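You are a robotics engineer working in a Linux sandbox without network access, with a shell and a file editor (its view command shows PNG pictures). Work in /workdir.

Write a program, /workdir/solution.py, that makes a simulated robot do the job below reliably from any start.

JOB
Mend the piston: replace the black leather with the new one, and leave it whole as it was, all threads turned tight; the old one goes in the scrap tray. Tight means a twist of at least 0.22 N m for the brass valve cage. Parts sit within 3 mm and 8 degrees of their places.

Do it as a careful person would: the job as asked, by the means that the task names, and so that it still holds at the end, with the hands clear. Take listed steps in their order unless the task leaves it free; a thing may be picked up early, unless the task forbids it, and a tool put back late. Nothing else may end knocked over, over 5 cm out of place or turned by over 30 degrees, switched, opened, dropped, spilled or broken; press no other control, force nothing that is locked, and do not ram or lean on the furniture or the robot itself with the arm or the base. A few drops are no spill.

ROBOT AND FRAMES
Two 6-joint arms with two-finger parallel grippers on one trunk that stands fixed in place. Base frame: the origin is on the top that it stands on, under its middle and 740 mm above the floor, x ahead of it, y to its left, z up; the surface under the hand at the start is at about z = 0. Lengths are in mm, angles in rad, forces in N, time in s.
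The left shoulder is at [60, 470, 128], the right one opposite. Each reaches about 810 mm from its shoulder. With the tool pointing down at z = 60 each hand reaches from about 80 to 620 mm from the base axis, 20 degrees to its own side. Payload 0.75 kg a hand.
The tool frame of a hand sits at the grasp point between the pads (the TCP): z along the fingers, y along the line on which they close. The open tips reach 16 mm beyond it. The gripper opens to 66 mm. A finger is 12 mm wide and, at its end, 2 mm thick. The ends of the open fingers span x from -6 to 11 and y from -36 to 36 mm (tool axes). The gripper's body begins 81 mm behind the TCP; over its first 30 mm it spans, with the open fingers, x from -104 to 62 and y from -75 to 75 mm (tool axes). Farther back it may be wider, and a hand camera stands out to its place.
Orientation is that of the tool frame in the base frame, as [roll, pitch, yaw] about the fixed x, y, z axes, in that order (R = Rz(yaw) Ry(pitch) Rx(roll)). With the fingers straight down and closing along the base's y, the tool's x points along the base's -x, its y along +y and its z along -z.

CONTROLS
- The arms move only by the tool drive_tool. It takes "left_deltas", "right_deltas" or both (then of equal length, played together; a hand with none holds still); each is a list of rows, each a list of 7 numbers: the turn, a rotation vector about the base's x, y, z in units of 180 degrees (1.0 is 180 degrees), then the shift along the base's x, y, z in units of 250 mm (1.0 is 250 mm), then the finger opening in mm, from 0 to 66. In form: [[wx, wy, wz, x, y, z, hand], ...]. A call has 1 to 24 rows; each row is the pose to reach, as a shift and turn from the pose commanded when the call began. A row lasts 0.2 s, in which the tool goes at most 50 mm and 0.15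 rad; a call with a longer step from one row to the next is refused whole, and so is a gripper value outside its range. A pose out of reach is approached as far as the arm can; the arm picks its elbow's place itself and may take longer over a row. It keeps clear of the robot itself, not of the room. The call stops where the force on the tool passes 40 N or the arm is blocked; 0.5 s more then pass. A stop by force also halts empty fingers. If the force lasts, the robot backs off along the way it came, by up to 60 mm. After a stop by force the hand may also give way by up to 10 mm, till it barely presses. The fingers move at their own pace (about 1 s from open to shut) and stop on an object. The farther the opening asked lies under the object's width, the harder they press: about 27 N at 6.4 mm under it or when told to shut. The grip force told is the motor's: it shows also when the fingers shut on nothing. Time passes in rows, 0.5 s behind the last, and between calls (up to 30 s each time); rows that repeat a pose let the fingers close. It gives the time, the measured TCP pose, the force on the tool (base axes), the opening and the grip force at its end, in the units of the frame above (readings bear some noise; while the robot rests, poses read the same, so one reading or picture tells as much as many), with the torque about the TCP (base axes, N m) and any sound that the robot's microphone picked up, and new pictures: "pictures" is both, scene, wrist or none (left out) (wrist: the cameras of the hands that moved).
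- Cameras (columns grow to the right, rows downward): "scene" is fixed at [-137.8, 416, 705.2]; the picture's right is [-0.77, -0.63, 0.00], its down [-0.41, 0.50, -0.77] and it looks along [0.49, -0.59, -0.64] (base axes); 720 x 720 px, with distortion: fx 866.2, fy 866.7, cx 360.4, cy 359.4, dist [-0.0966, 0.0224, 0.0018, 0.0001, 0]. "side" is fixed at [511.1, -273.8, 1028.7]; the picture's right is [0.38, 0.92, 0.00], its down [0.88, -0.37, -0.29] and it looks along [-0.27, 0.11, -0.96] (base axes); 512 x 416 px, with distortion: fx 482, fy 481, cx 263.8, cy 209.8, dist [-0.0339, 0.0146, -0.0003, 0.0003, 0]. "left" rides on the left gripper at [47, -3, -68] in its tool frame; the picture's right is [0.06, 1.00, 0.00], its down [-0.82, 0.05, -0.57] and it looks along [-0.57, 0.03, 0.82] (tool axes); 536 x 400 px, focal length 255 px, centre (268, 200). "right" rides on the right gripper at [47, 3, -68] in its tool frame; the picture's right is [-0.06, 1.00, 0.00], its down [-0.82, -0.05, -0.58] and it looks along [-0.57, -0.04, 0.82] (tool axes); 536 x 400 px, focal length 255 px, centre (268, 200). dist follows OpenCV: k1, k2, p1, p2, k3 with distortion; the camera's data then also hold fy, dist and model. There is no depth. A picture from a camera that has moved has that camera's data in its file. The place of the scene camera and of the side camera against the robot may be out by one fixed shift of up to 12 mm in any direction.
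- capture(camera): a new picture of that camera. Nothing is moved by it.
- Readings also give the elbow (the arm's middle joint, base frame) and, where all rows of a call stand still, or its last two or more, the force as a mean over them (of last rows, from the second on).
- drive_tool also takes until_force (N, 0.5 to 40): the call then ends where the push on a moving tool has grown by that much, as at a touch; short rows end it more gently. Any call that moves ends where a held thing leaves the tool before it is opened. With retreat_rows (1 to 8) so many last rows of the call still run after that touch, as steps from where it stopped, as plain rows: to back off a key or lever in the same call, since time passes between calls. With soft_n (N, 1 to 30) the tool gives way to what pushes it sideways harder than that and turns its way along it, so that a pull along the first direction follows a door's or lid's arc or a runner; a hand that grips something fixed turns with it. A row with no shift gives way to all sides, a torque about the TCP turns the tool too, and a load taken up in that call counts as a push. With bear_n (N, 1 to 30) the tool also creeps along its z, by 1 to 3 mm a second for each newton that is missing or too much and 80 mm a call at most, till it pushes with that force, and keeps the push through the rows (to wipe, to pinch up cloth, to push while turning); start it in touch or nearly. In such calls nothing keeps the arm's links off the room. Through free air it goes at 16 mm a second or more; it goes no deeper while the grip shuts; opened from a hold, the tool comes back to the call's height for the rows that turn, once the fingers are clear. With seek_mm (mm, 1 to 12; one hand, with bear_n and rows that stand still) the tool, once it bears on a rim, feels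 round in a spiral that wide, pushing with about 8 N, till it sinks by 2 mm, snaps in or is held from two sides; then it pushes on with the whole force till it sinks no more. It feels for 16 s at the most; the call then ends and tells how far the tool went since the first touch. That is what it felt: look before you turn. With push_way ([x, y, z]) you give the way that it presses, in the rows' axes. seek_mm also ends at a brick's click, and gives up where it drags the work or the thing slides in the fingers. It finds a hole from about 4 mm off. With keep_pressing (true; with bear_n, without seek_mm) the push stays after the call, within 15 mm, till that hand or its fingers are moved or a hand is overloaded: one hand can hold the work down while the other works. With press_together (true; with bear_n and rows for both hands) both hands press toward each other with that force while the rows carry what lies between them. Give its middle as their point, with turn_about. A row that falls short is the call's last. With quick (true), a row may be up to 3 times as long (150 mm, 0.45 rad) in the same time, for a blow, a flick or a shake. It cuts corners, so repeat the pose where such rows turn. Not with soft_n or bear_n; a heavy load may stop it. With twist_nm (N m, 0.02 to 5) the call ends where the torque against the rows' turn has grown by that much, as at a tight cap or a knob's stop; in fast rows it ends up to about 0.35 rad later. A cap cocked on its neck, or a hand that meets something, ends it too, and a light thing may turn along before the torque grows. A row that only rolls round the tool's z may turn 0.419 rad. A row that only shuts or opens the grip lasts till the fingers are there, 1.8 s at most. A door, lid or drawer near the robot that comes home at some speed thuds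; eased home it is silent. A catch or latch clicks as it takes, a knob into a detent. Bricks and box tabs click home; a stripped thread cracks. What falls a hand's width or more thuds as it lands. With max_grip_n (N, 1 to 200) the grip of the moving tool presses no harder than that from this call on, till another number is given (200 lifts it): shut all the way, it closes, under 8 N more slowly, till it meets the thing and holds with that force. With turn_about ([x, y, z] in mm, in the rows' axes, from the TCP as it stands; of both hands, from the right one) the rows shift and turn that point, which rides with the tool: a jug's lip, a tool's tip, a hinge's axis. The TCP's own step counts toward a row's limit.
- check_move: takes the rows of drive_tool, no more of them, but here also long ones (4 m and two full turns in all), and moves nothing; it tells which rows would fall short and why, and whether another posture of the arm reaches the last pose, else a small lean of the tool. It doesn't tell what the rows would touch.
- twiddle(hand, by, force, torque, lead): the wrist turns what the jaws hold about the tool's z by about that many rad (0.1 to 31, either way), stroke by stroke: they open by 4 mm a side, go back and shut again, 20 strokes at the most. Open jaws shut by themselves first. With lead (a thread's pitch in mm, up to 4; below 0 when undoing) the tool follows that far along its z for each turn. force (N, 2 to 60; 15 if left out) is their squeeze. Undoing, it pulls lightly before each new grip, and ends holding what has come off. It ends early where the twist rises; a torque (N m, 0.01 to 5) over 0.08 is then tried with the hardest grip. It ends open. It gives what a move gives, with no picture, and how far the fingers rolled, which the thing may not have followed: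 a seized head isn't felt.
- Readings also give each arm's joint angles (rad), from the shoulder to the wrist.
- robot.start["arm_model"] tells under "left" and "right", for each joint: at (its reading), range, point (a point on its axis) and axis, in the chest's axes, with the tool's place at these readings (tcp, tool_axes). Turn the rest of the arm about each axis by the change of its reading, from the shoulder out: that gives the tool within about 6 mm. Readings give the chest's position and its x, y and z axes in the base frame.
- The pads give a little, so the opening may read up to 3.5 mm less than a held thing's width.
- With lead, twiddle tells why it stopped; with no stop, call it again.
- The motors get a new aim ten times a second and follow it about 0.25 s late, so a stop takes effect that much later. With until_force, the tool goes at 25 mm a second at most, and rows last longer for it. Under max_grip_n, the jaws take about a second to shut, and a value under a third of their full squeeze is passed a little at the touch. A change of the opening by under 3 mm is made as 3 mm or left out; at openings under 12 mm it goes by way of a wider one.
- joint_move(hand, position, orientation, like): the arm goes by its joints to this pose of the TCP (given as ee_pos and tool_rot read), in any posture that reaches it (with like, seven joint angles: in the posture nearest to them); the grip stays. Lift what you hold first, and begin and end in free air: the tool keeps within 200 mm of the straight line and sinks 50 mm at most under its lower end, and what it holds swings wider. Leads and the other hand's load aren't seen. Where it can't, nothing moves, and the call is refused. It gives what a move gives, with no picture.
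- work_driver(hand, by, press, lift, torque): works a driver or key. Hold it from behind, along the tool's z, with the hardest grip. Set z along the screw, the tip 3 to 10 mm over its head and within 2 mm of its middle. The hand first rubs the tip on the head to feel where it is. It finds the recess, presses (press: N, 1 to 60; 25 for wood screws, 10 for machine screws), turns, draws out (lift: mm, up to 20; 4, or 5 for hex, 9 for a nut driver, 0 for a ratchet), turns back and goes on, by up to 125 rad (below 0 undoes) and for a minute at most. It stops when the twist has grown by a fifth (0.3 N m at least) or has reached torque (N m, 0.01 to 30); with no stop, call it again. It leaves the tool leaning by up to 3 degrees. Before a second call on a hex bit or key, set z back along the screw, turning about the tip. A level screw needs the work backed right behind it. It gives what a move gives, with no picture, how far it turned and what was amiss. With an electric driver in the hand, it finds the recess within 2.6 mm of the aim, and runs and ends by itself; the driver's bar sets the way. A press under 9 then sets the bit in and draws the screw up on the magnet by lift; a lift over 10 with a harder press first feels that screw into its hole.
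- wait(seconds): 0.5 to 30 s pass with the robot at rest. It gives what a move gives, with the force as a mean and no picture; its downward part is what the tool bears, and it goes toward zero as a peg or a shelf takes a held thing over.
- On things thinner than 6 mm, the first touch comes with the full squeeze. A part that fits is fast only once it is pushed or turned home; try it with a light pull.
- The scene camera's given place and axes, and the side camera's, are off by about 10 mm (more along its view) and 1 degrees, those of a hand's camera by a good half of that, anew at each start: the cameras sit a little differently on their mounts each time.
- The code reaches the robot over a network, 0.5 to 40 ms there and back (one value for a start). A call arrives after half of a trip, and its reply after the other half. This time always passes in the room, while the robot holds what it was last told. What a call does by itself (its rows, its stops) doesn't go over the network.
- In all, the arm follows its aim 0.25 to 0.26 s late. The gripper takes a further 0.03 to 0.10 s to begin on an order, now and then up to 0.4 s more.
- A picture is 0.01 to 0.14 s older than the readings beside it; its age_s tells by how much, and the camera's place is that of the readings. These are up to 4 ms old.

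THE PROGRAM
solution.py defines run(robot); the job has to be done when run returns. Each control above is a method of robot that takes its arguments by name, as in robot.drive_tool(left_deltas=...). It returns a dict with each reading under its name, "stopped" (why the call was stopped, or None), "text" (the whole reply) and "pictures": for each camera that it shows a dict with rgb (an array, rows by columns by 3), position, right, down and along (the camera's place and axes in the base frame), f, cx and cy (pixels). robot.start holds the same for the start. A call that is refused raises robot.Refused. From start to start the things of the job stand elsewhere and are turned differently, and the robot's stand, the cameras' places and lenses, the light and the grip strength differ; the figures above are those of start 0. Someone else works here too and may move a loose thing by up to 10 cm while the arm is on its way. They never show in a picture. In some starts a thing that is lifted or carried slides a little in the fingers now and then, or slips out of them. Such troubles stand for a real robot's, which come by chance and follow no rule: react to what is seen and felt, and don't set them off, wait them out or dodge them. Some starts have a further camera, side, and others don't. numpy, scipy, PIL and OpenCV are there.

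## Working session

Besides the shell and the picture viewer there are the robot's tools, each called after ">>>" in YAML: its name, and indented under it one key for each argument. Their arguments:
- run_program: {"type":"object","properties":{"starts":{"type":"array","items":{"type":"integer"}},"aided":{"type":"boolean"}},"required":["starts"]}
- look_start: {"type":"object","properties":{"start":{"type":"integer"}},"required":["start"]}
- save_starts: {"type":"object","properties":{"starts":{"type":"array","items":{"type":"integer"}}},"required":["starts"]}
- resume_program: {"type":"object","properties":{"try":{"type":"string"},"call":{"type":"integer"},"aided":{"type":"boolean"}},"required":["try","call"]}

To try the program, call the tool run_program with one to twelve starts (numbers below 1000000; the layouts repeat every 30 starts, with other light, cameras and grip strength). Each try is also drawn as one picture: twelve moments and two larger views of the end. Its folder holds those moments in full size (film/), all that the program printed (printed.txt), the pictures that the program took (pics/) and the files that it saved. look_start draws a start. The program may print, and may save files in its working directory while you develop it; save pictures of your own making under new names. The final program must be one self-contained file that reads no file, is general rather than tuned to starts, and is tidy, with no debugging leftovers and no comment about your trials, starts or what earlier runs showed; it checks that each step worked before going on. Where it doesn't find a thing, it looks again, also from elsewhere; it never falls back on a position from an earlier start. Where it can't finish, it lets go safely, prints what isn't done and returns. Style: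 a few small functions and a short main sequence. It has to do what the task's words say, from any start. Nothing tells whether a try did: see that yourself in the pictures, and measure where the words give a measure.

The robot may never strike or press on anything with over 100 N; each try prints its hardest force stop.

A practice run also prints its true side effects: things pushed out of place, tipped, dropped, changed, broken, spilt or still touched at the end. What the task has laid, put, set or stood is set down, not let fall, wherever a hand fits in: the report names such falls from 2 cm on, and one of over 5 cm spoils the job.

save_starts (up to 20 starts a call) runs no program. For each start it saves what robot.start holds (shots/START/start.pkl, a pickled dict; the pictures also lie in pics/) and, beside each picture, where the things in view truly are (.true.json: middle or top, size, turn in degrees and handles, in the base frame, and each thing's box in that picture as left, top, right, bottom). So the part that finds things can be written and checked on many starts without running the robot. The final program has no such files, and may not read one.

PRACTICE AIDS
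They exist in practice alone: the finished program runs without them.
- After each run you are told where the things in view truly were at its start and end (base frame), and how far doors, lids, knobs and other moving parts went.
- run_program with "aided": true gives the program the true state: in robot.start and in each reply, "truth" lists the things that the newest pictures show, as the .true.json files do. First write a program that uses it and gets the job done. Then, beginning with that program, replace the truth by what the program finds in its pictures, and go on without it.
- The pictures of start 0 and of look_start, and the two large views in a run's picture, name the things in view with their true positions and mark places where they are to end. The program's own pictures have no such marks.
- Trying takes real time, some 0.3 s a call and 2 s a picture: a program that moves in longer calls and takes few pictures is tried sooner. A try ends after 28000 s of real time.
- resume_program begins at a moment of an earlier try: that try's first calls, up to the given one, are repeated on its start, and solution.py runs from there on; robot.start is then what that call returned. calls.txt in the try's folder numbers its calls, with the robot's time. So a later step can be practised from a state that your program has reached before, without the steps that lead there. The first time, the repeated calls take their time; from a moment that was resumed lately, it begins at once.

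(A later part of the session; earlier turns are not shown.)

>>> run_program:
  starts: [1220,1252,1283,1314,1345,1376,1407,1438,1469,1481,1519,1544]

```text
start 1220: the program ran to its end; ended at 990 s after 642 calls; force stops 0; side effects: none; picture: runs/045_start1220/film.png
truly, at the start (base frame, mm): piston body middle [245.0, -170.0, 61.0], turned -90.0 degrees; new leather middle [211.0, -376.0, 9.0], turned -48.0 degrees; brass spacer ring middle [245.0, -170.0, 55.0], turned -90.0 degrees; new leather middle [245.0, -170.0, 77.0], turned -90.0 degrees; brass poppet middle [245.0, -170.0, 109.0], turned -90.0 degrees; brass valve cage middle [245.0, -170.0, 116.0], turned -90.0 degrees; black leather middle [245.0, -170.0, 47.0], turned -90.0 degrees; scrap tray top [456.0, 147.0, 4.0], turned -18.0 degrees; piston leaflet middle [410.0, -546.0, 133.0], turned -78.0 degrees
truly, at the end (base frame, mm): piston body middle [245.0, -170.0, 61.0], turned -93.0 degrees; new leather middle [244.0, -169.0, 47.0], turned -61.0 degrees; brass spacer ring middle [244.0, -170.0, 55.0], turned -92.0 degrees; new leather middle [245.0, -169.0, 77.0], turned -95.0 degrees; brass poppet middle [245.0, -170.0, 109.0], turned -92.0 degrees; brass valve cage middle [245.0, -170.0, 116.0], turned -72.0 degrees; black leather middle [461.0, 146.0, 13.0], turned 22.0 degrees; scrap tray top [456.0, 147.0, 4.0], turned -18.0 degrees; piston leaflet middle [410.0, -546.0, 133.0], turned -78.0 degrees; scrap tray middle [456.0, 147.0, 15.0], turned -108.0 degrees
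The piston is mended and tight, and the black leather is in the scrap tray.

start 1252: the program ran to its end; ended at 1036 s after 718 calls; force stops 0; side effects: none; picture: runs/045_start1252/film.png
truly, at the start (base frame, mm): piston body middle [345.0, -120.0, 61.0], turned -90.0 degrees; new leather middle [170.0, -180.0, 9.0], turned 57.0 degrees; brass spacer ring middle [345.0, -120.0, 55.0], turned -90.0 degrees; new leather middle [345.0, -120.0, 77.0], turned -90.0 degrees; brass poppet middle [345.0, -120.0, 109.0], turned -90.0 degrees; brass valve cage middle [345.0, -120.0, 116.0], turned -90.0 degrees; black leather middle [345.0, -120.0, 47.0], turned -90.0 degrees; scrap tray top [557.0, 138.0, 4.0], turned 39.0 degrees; piston leaflet middle [573.0, -239.0, 133.0], turned -80.0 degrees; scrap tray middle [557.0, 138.0, 15.0], turned -51.0 degrees
truly, at the end (base frame, mm): piston body middle [345.0, -120.0, 61.0], turned -93.0 degrees; new leather middle [344.0, -120.0, 47.0], turned -5.0 degrees; brass spacer ring middle [345.0, -120.0, 55.0], turned -80.0 degrees; new leather middle [345.0, -121.0, 77.0], turned -93.0 degrees; brass poppet middle [345.0, -120.0, 109.0], turned -93.0 degrees; brass valve cage middle [345.0, -120.0, 116.0], turned -27.0 degrees; black leather middle [557.0, 141.0, 13.0], turned 79.0 degrees; scrap tray top [553.0, 142.0, 4.0], turned 39.0 degrees; piston leaflet middle [573.0, -239.0, 133.0], turned -80.0 degrees
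Setback: stopped in row 8 (right hand): the held thing left the tool; the commanded pose is now the measured one.
Setback: stopped in row 3 (right hand): the held thing left the tool; the commanded pose is now the measured one.
The piston is mended and tight, and the black leather is in the scrap tray.

start 1283: the program ran to its end; ended at 926 s after 594 calls; force stops 0; side effects: none; picture: runs/045_start1283/film.png
truly, at the start (base frame, mm): piston body middle [295.0, -120.0, 61.0], turned -90.0 degrees; new leather middle [220.0, -213.0, 9.0], turned 144.0 degrees; brass spacer ring middle [295.0, -120.0, 55.0], turned -90.0 degrees; new leather middle [295.0, -120.0, 77.0], turned -90.0 degrees; brass poppet middle [295.0, -120.0, 109.0], turned -90.0 degrees; brass valve cage middle [295.0, -120.0, 116.0], turned -90.0 degrees; black leather middle [295.0, -120.0, 47.0], turned -90.0 degrees; scrap tray top [478.0, 80.0, 4.0], turned -36.0 degrees; scrap tray middle [478.0, 80.0, 15.0], turned -126.0 degrees; piston leaflet middle [485.0, -416.0, 133.0], turned -109.0 degrees
truly, at the end (base frame, mm): piston body middle [295.0, -120.0, 61.0], turned -92.0 degrees; new leather middle [295.0, -120.0, 47.0], turned 104.0 degrees; brass spacer ring middle [295.0, -120.0, 55.0], turned -87.0 degrees; new leather middle [295.0, -121.0, 77.0], turned -90.0 degrees; brass poppet middle [295.0, -120.0, 109.0], turned -93.0 degrees; brass valve cage middle [295.0, -120.0, 116.0], turned 73.0 degrees; black leather middle [482.0, 83.0, 13.0], turned 10.0 degrees; scrap tray top [477.0, 80.0, 4.0], turned -36.0 degrees; piston leaflet middle [485.0, -416.0, 133.0], turned -109.0 degrees
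Setback: stopped in row 6 (right hand): the held thing left the tool; the commanded pose is now the measured one.
The piston is mended and tight, and the black leather is in the scrap tray.

start 1314: the program ran to its end; ended at 1006 s after 720 calls; force stops 0; side effects: none; picture: runs/045_start1314/film.png
truly, at the start (base frame, mm): piston body middle [345.0, -170.0, 61.0], turned -90.0 degrees; new leather middle [339.0, -349.0, 9.0], turned 169.0 degrees; brass spacer ring middle [345.0, -170.0, 55.0], turned -90.0 degrees; new leather middle [345.0, -170.0, 77.0], turned -90.0 degrees; brass poppet middle [345.0, -170.0, 109.0], turned -90.0 degrees; brass valve cage middle [345.0, -170.0, 116.0], turned -90.0 degrees; black leather middle [345.0, -170.0, 47.0], turned -90.0 degrees; scrap tray top [374.0, 33.0, 4.0], turned -14.0 degrees; piston leaflet middle [530.0, -468.0, 133.0], turned -94.0 degrees; scrap tray middle [374.0, 33.0, 15.0], turned -104.0 degrees
truly, at the end (base frame, mm): piston body middle [345.0, -170.0, 61.0], turned -93.0 degrees; new leather middle [345.0, -169.0, 47.0], turned 94.0 degrees; brass spacer ring middle [346.0, -170.0, 55.0], turned -93.0 degrees; new leather middle [346.0, -170.0, 77.0], turned -93.0 degrees; brass poppet middle [345.0, -170.0, 109.0], turned -93.0 degrees; brass valve cage middle [345.0, -170.0, 116.0], turned -50.0 degrees; black leather middle [372.0, 36.0, 13.0], turned 78.0 degrees; scrap tray top [374.0, 34.0, 4.0], turned -14.0 degrees; piston leaflet middle [530.0, -468.0, 133.0], turned -94.0 degrees
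The piston is mended and tight, and the black leather is in the scrap tray.

start 1345: the program ran to its end; ended at 957 s after 642 calls; force stops 0; side effects: none; picture: runs/045_start1345/film.png
truly, at the start (base frame, mm): piston body middle [345.0, -170.0, 61.0], turned -90.0 degrees; new leather middle [256.0, -451.0, 9.0], turned 100.0 degrees; brass spacer ring middle [345.0, -170.0, 55.0], turned -90.0 degrees; new leather middle [345.0, -170.0, 77.0], turned -90.0 degrees; brass poppet middle [345.0, -170.0, 109.0], turned -90.0 degrees; brass valve cage middle [345.0, -170.0, 116.0], turned -90.0 degrees; black leather middle [345.0, -170.0, 47.0], turned -90.0 degrees; scrap tray top [311.0, 205.0, 4.0], turned -5.0 degrees; scrap tray middle [311.0, 205.0, 15.0], turned -95.0 degrees; piston leaflet middle [574.0, -379.0, 133.0], turned -81.0 degrees
truly, at the end (base frame, mm): piston body middle [345.0, -170.0, 61.0], turned -93.0 degrees; new leather middle [345.0, -170.0, 47.0], turned 105.0 degrees; brass spacer ring middle [345.0, -170.0, 55.0], turned -81.0 degrees; new leather middle [345.0, -169.0, 77.0], turned -97.0 degrees; brass poppet middle [345.0, -170.0, 109.0], turned -93.0 degrees; brass valve cage middle [345.0, -170.0, 116.0], turned 89.0 degrees; black leather middle [305.0, 209.0, 13.0], turned 46.0 degrees; scrap tray top [310.0, 209.0, 4.0], turned -5.0 degrees; scrap tray middle [310.0, 209.0, 15.0], turned -95.0 degrees; piston leaflet middle [574.0, -379.0, 133.0], turned -81.0 degrees
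The piston is mended and tight, and the black leather is in the scrap tray.

start 1376: the program ran to its end; ended at 1025 s after 639 calls; force stops 0; side effects: none; picture: runs/045_start1376/film.png
truly, at the start (base frame, mm): piston body middle [295.0, -120.0, 61.0], turned -90.0 degrees; new leather middle [277.0, -255.0, 9.0], turned -115.0 degrees; brass spacer ring middle [295.0, -120.0, 55.0], turned -90.0 degrees; new leather middle [295.0, -120.0, 77.0], turned -90.0 degrees; brass poppet middle [295.0, -120.0, 109.0], turned -90.0 degrees; brass valve cage middle [295.0, -120.0, 116.0], turned -90.0 degrees; black leather middle [295.0, -120.0, 47.0], turned -90.0 degrees; scrap tray top [306.0, 136.0, 4.0], turned 2.0 degrees; piston leaflet middle [531.0, -258.0, 133.0], turned -88.0 degrees
truly, at the end (base frame, mm): piston body middle [295.0, -120.0, 61.0], turned -93.0 degrees; new leather middle [296.0, -120.0, 47.0], turned -2.0 degrees; brass spacer ring middle [295.0, -120.0, 55.0], turned 124.0 degrees; new leather middle [295.0, -120.0, 77.0], turned -88.0 degrees; brass poppet middle [296.0, -120.0, 109.0], turned -103.0 degrees; brass valve cage middle [295.0, -120.0, 116.0], turned -78.0 degrees; black leather middle [302.0, 130.0, 13.0], turned 93.0 degrees; scrap tray top [306.0, 136.0, 4.0], turned 2.0 degrees; piston leaflet middle [531.0, -258.0, 133.0], turned -88.0 degrees; scrap tray middle [306.0, 136.0, 15.0], turned -88.0 degrees
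Setback: stopped in row 1 (right hand): the held thing left the tool; the commanded pose is now the measured one.
The piston is mended and tight, and the black leather is in the scrap tray.

start 1407: the program ran to its end; ended at 930 s after 633 calls; force stops 0; side effects: none; picture: runs/045_start1407/film.png
truly, at the start (base frame, mm): piston body middle [345.0, -170.0, 61.0], turned -90.0 degrees; new leather middle [345.0, -352.0, 9.0], turned 142.0 degrees; brass spacer ring middle [345.0, -170.0, 55.0], turned -90.0 degrees; new leather middle [345.0, -170.0, 77.0], turned -90.0 degrees; brass poppet middle [345.0, -170.0, 109.0], turned -90.0 degrees; brass valve cage middle [345.0, -170.0, 116.0], turned -90.0 degrees; black leather middle [345.0, -170.0, 47.0], turned -90.0 degrees; scrap tray top [436.0, 145.0, 4.0], turned -22.0 degrees; scrap tray middle [436.0, 145.0, 15.0], turned -112.0 degrees; piston leaflet middle [526.0, -462.0, 133.0], turned -95.0 degrees
truly, at the end (base frame, mm): piston body middle [345.0, -170.0, 61.0], turned -93.0 degrees; new leather middle [344.0, -170.0, 47.0], turned 66.0 degrees; brass spacer ring middle [344.0, -170.0, 55.0], turned -91.0 degrees; new leather middle [345.0, -169.0, 77.0], turned 113.0 degrees; brass poppet middle [346.0, -170.0, 109.0], turned -92.0 degrees; brass valve cage middle [345.0, -170.0, 116.0], turned 97.0 degrees; black leather middle [439.0, 143.0, 13.0], turned 24.0 degrees; scrap tray top [435.0, 141.0, 4.0], turned -22.0 degrees; piston leaflet middle [526.0, -462.0, 133.0], turned -95.0 degrees; scrap tray middle [435.0, 141.0, 15.0], turned -112.0 degrees
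The piston is mended and tight, and the black leather is in the scrap tray.

start 1438: the program ran to its end; ended at 972 s after 647 calls; force stops 0; side effects: none; picture: runs/045_start1438/film.png
truly, at the start (base frame, mm): piston body middle [245.0, -170.0, 61.0], turned -90.0 degrees; new leather middle [337.0, -74.0, 9.0], turned -11.0 degrees; brass spacer ring middle [245.0, -170.0, 55.0], turned -90.0 degrees; new leather middle [245.0, -170.0, 77.0], turned -90.0 degrees; brass poppet middle [245.0, -170.0, 109.0], turned -90.0 degrees; brass valve cage middle [245.0, -170.0, 116.0], turned -90.0 degrees; black leather middle [245.0, -170.0, 47.0], turned -90.0 degrees; scrap tray top [379.0, 89.0, 4.0], turned 19.0 degrees; piston leaflet middle [502.0, -356.0, 133.0], turned -89.0 degrees
truly, at the end (base frame, mm): piston body middle [245.0, -170.0, 61.0], turned -93.0 degrees; new leather middle [245.0, -171.0, 47.0], turned -35.0 degrees; brass spacer ring middle [245.0, -170.0, 55.0], turned -88.0 degrees; new leather middle [245.0, -171.0, 77.0], turned -87.0 degrees; brass poppet middle [246.0, -170.0, 109.0], turned -93.0 degrees; brass valve cage middle [245.0, -170.0, 116.0], turned -91.0 degrees; black leather middle [384.0, 89.0, 13.0], turned 62.0 degrees; scrap tray top [379.0, 89.0, 4.0], turned 19.0 degrees; piston leaflet middle [502.0, -356.0, 133.0], turned -89.0 degrees; scrap tray middle [379.0, 89.0, 15.0], turned -71.0 degrees
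The piston is mended and tight, and the black leather is in the scrap tray.

start 1469: the program ran to its end; ended at 1036 s after 726 calls; force stops 0; side effects: none; picture: runs/045_start1469/film.png
truly, at the start (base frame, mm): piston body middle [295.0, -120.0, 61.0], turned -90.0 degrees; new leather middle [205.0, -347.0, 9.0], turned -54.0 degrees; brass spacer ring middle [295.0, -120.0, 55.0], turned -90.0 degrees; new leather middle [295.0, -120.0, 77.0], turned -90.0 degrees; brass poppet middle [295.0, -120.0, 109.0], turned -90.0 degrees; brass valve cage middle [295.0, -120.0, 116.0], turned -90.0 degrees; black leather middle [295.0, -120.0, 47.0], turned -90.0 degrees; scrap tray top [297.0, 80.0, 4.0], turned -33.0 degrees; piston leaflet middle [490.0, -392.0, 133.0], turned -91.0 degrees; scrap tray middle [297.0, 80.0, 15.0], turned -123.0 degrees
truly, at the end (base frame, mm): piston body middle [295.0, -120.0, 61.0], turned -93.0 degrees; new leather middle [295.0, -120.0, 47.0], turned -79.0 degrees; brass spacer ring middle [295.0, -120.0, 55.0], turned -86.0 degrees; new leather middle [294.0, -120.0, 77.0], turned -12.0 degrees; brass poppet middle [295.0, -121.0, 109.0], turned -95.0 degrees; brass valve cage middle [295.0, -120.0, 116.0], turned 43.0 degrees; black leather middle [301.0, 79.0, 13.0], turned 45.0 degrees; scrap tray top [298.0, 82.0, 4.0], turned -33.0 degrees; piston leaflet middle [490.0, -392.0, 133.0], turned -91.0 degrees; scrap tray middle [298.0, 82.0, 15.0], turned -123.0 degrees
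The piston is mended and tight, and the black leather is in the scrap tray.

start 1481: the program ran to its end; ended at 1010 s after 661 calls; force stops 0; side effects: none; picture: runs/045_start1481/film.png
truly, at the start (base frame, mm): piston body middle [195.0, -120.0, 61.0], turned -90.0 degrees; new leather middle [117.0, -317.0, 9.0], turned 80.0 degrees; brass spacer ring middle [195.0, -120.0, 55.0], turned -90.0 degrees; new leather middle [195.0, -120.0, 77.0], turned -90.0 degrees; brass poppet middle [195.0, -120.0, 109.0], turned -90.0 degrees; brass valve cage middle [195.0, -120.0, 116.0], turned -90.0 degrees; black leather middle [195.0, -120.0, 47.0], turned -90.0 degrees; scrap tray top [413.0, 164.0, 4.0], turned -13.0 degrees; piston leaflet middle [402.0, -250.0, 133.0], turned -110.0 degrees; scrap tray middle [413.0, 164.0, 15.0], turned -103.0 degrees
truly, at the end (base frame, mm): piston body middle [195.0, -120.0, 61.0], turned -93.0 degrees; new leather middle [195.0, -120.0, 47.0], turned 16.0 degrees; brass spacer ring middle [195.0, -120.0, 55.0], turned -104.0 degrees; new leather middle [194.0, -121.0, 77.0], turned -124.0 degrees; brass poppet middle [194.0, -120.0, 109.0], turned -93.0 degrees; brass valve cage middle [195.0, -120.0, 116.0], turned 39.0 degrees; black leather middle [417.0, 166.0, 13.0], turned 37.0 degrees; scrap tray top [413.0, 164.0, 4.0], turned -13.0 degrees; piston leaflet middle [402.0, -250.0, 133.0], turned -110.0 degrees; scrap tray middle [413.0, 164.0, 15.0], turned -103.0 degrees
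Setback: stopped in row 4 (right hand): the held thing left the tool; the commanded pose is now the measured one.
The piston is mended and tight, and the black leather is in the scrap tray.

start 1519: the program ran to its end; ended at 945 s after 653 calls; force stops 0; side effects: none; picture: runs/045_start1519/film.png
truly, at the start (base frame, mm): piston body middle [345.0, -170.0, 61.0], turned -90.0 degrees; new leather middle [369.0, -343.0, 9.0], turned 142.0 degrees; brass spacer ring middle [345.0, -170.0, 55.0], turned -90.0 degrees; new leather middle [345.0, -170.0, 77.0], turned -90.0 degrees; brass poppet middle [345.0, -170.0, 109.0], turned -90.0 degrees; brass valve cage middle [345.0, -170.0, 116.0], turned -90.0 degrees; black leather middle [345.0, -170.0, 47.0], turned -90.0 degrees; scrap tray top [345.0, 134.0, 4.0], turned 27.0 degrees; scrap tray middle [345.0, 134.0, 15.0], turned -63.0 degrees; piston leaflet middle [557.0, -364.0, 133.0], turned -95.0 degrees
truly, at the end (base frame, mm): piston body middle [345.0, -170.0, 61.0], turned -92.0 degrees; new leather middle [344.0, -170.0, 47.0], turned 69.0 degrees; brass spacer ring middle [344.0, -170.0, 55.0], turned -93.0 degrees; new leather middle [344.0, -169.0, 77.0], turned -92.0 degrees; brass poppet middle [345.0, -169.0, 109.0], turned -92.0 degrees; brass valve cage middle [345.0, -170.0, 116.0], turned 115.0 degrees; black leather middle [350.0, 134.0, 13.0], turned 78.0 degrees; scrap tray top [345.0, 134.0, 4.0], turned 27.0 degrees; piston leaflet middle [557.0, -364.0, 133.0], turned -95.0 degrees; scrap tray middle [345.0, 134.0, 15.0], turned -63.0 degrees
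The piston is mended and tight, and the black leather is in the scrap tray.

start 1544: the program ran to its end; ended at 974 s after 658 calls; force stops 0; side effects: none; picture: runs/045_start1544/film.png
truly, at the start (base frame, mm): piston body middle [345.0, -170.0, 61.0], turned -90.0 degrees; new leather middle [268.0, -276.0, 9.0], turned -164.0 degrees; brass spacer ring middle [345.0, -170.0, 55.0], turned -90.0 degrees; new leather middle [345.0, -170.0, 77.0], turned -90.0 degrees; brass poppet middle [345.0, -170.0, 109.0], turned -90.0 degrees; brass valve cage middle [345.0, -170.0, 116.0], turned -90.0 degrees; black leather middle [345.0, -170.0, 47.0], turned -90.0 degrees; scrap tray top [491.0, 98.0, 4.0], turned -28.0 degrees; piston leaflet middle [589.0, -472.0, 133.0], turned -93.0 degrees
truly, at the end (base frame, mm): piston body middle [345.0, -170.0, 61.0], turned -93.0 degrees; new leather middle [345.0, -170.0, 47.0], turned -131.0 degrees; brass spacer ring middle [345.0, -171.0, 55.0], turned -88.0 degrees; new leather middle [344.0, -170.0, 77.0], turned -91.0 degrees; brass poppet middle [345.0, -171.0, 109.0], turned -93.0 degrees; brass valve cage middle [345.0, -170.0, 116.0], turned -100.0 degrees; black leather middle [484.0, 99.0, 13.0], turned 25.0 degrees; scrap tray top [490.0, 96.0, 4.0], turned -28.0 degrees; piston leaflet middle [589.0, -472.0, 133.0], turned -93.0 degrees
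The piston is mended and tight, and the black leather is in the scrap tray.
```

View /workdir/runs/045_start1252/film.png

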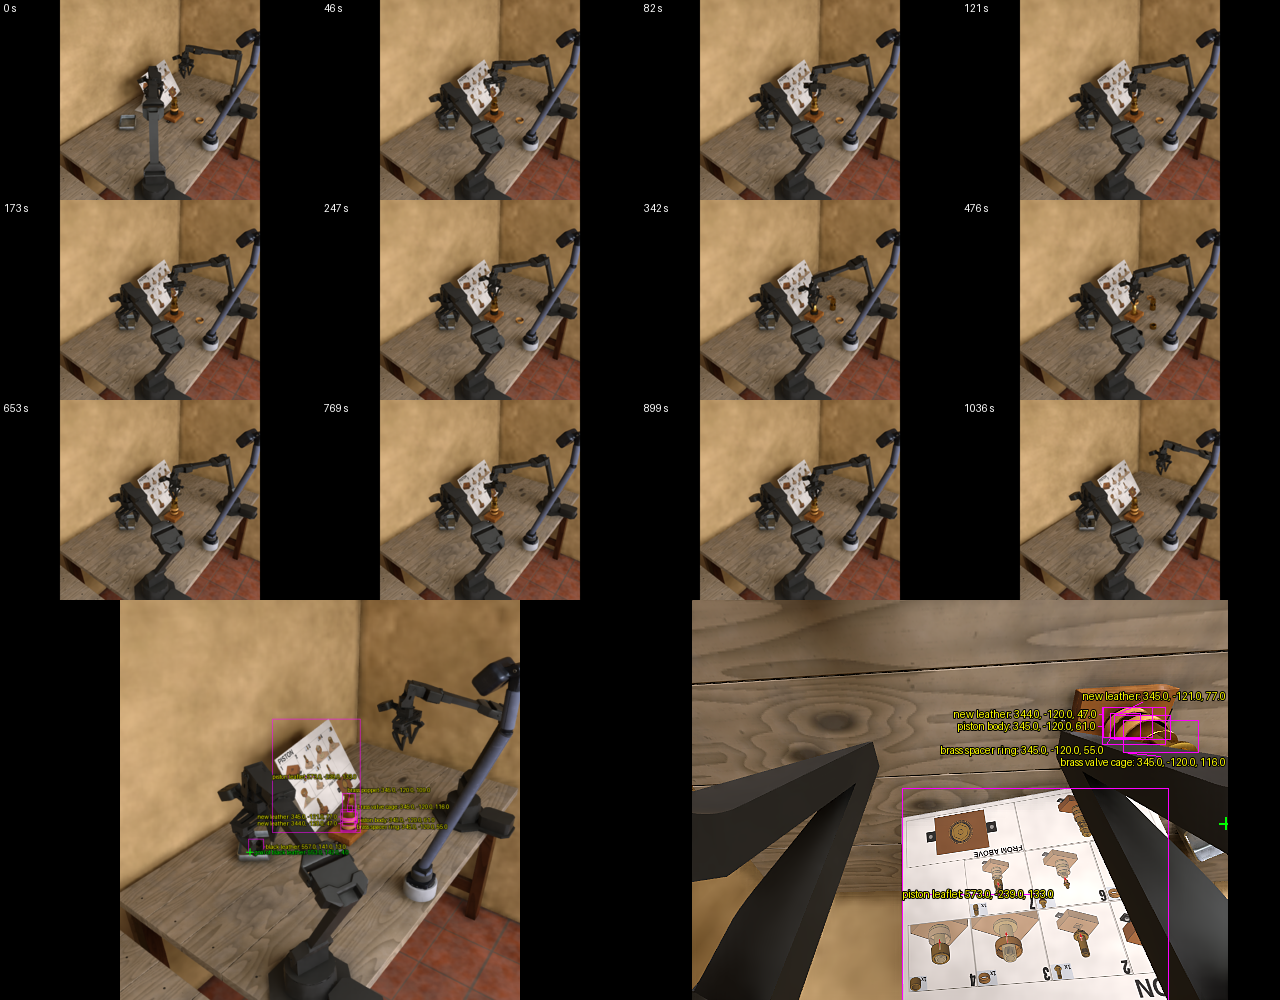

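```bash
cd /workdir && cmp solution.py runs/045_start1544/solution.py && echo same; grep -nE "open\(|pickle|truth|imwrite|imread|DBG|debug|trial|start [0-9]|import " solution.py; grep -n "  # " solution.py; grep -n "print(" solution.py; awk 'length>120' solution.py | wc -l; grep -c Setback runs/045_*/printed.txt | tr '\n' ' '; grep -h "twists" runs/041_*/log.txt runs/043_*/log.txt
```

```text
same
7:from contextlib import suppress
9:import cv2
10:import numpy as np
11:from scipy.spatial import cKDTree
12:from scipy.spatial.transform import Rotation
366:                     (-92, 0, -90), (37, 0, -180)])  # of the hand, in the tool frame
589:GOOD, SURE = .45, .65  # shares of a shape's edges that a picture has to show
690:    # ---- seeing
856:    # ---- planning
899:TIGHT = .48  # N m over the free running twist: 0.22 and a margin for the joints' friction
982:    # ---- on the table
1051:    # ---- on the stem
1157:    # ---- whole steps, which go on from wherever the part is
1211:    # ---- when a step has failed
1249:                print(f"Setback: {trouble}.")
1276:        print("The piston is mended and tight, and the black leather is in the scrap tray.")
1279:        print(f"Stopped: {trouble}. Not done: {left_over}.")
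0
runs/045_start1220/printed.txt:0 runs/045_start1252/printed.txt:2 runs/045_start1283/printed.txt:1 runs/045_start1314/printed.txt:0 runs/045_start1345/printed.txt:0 runs/045_start1376/printed.txt:1 runs/045_start1407/printed.txt:0 runs/045_start1438/printed.txt:0 runs/045_start1469/printed.txt:0 runs/045_start1481/printed.txt:1 runs/045_start1519/printed.txt:0 runs/045_start1544/printed.txt:0   twists 99 [0.05, 0.05, 0.04, 0.1, 0.17, 0.24, 0.21, 0.24, 0.29, 0.42, 0.55, 0.34]
  twists 97 [0.07, 0.08, 0.07, 0.12, 0.28, 0.37, 0.15, 0.11, 0.48, 0.46, 0.6, 0.41]
  twists 78 [0.08, 0.09, 0.05, 0.08, 0.06, 0.06, 0.09, 0.03, 0.4, 0.49, 0.59, 0.42]
```

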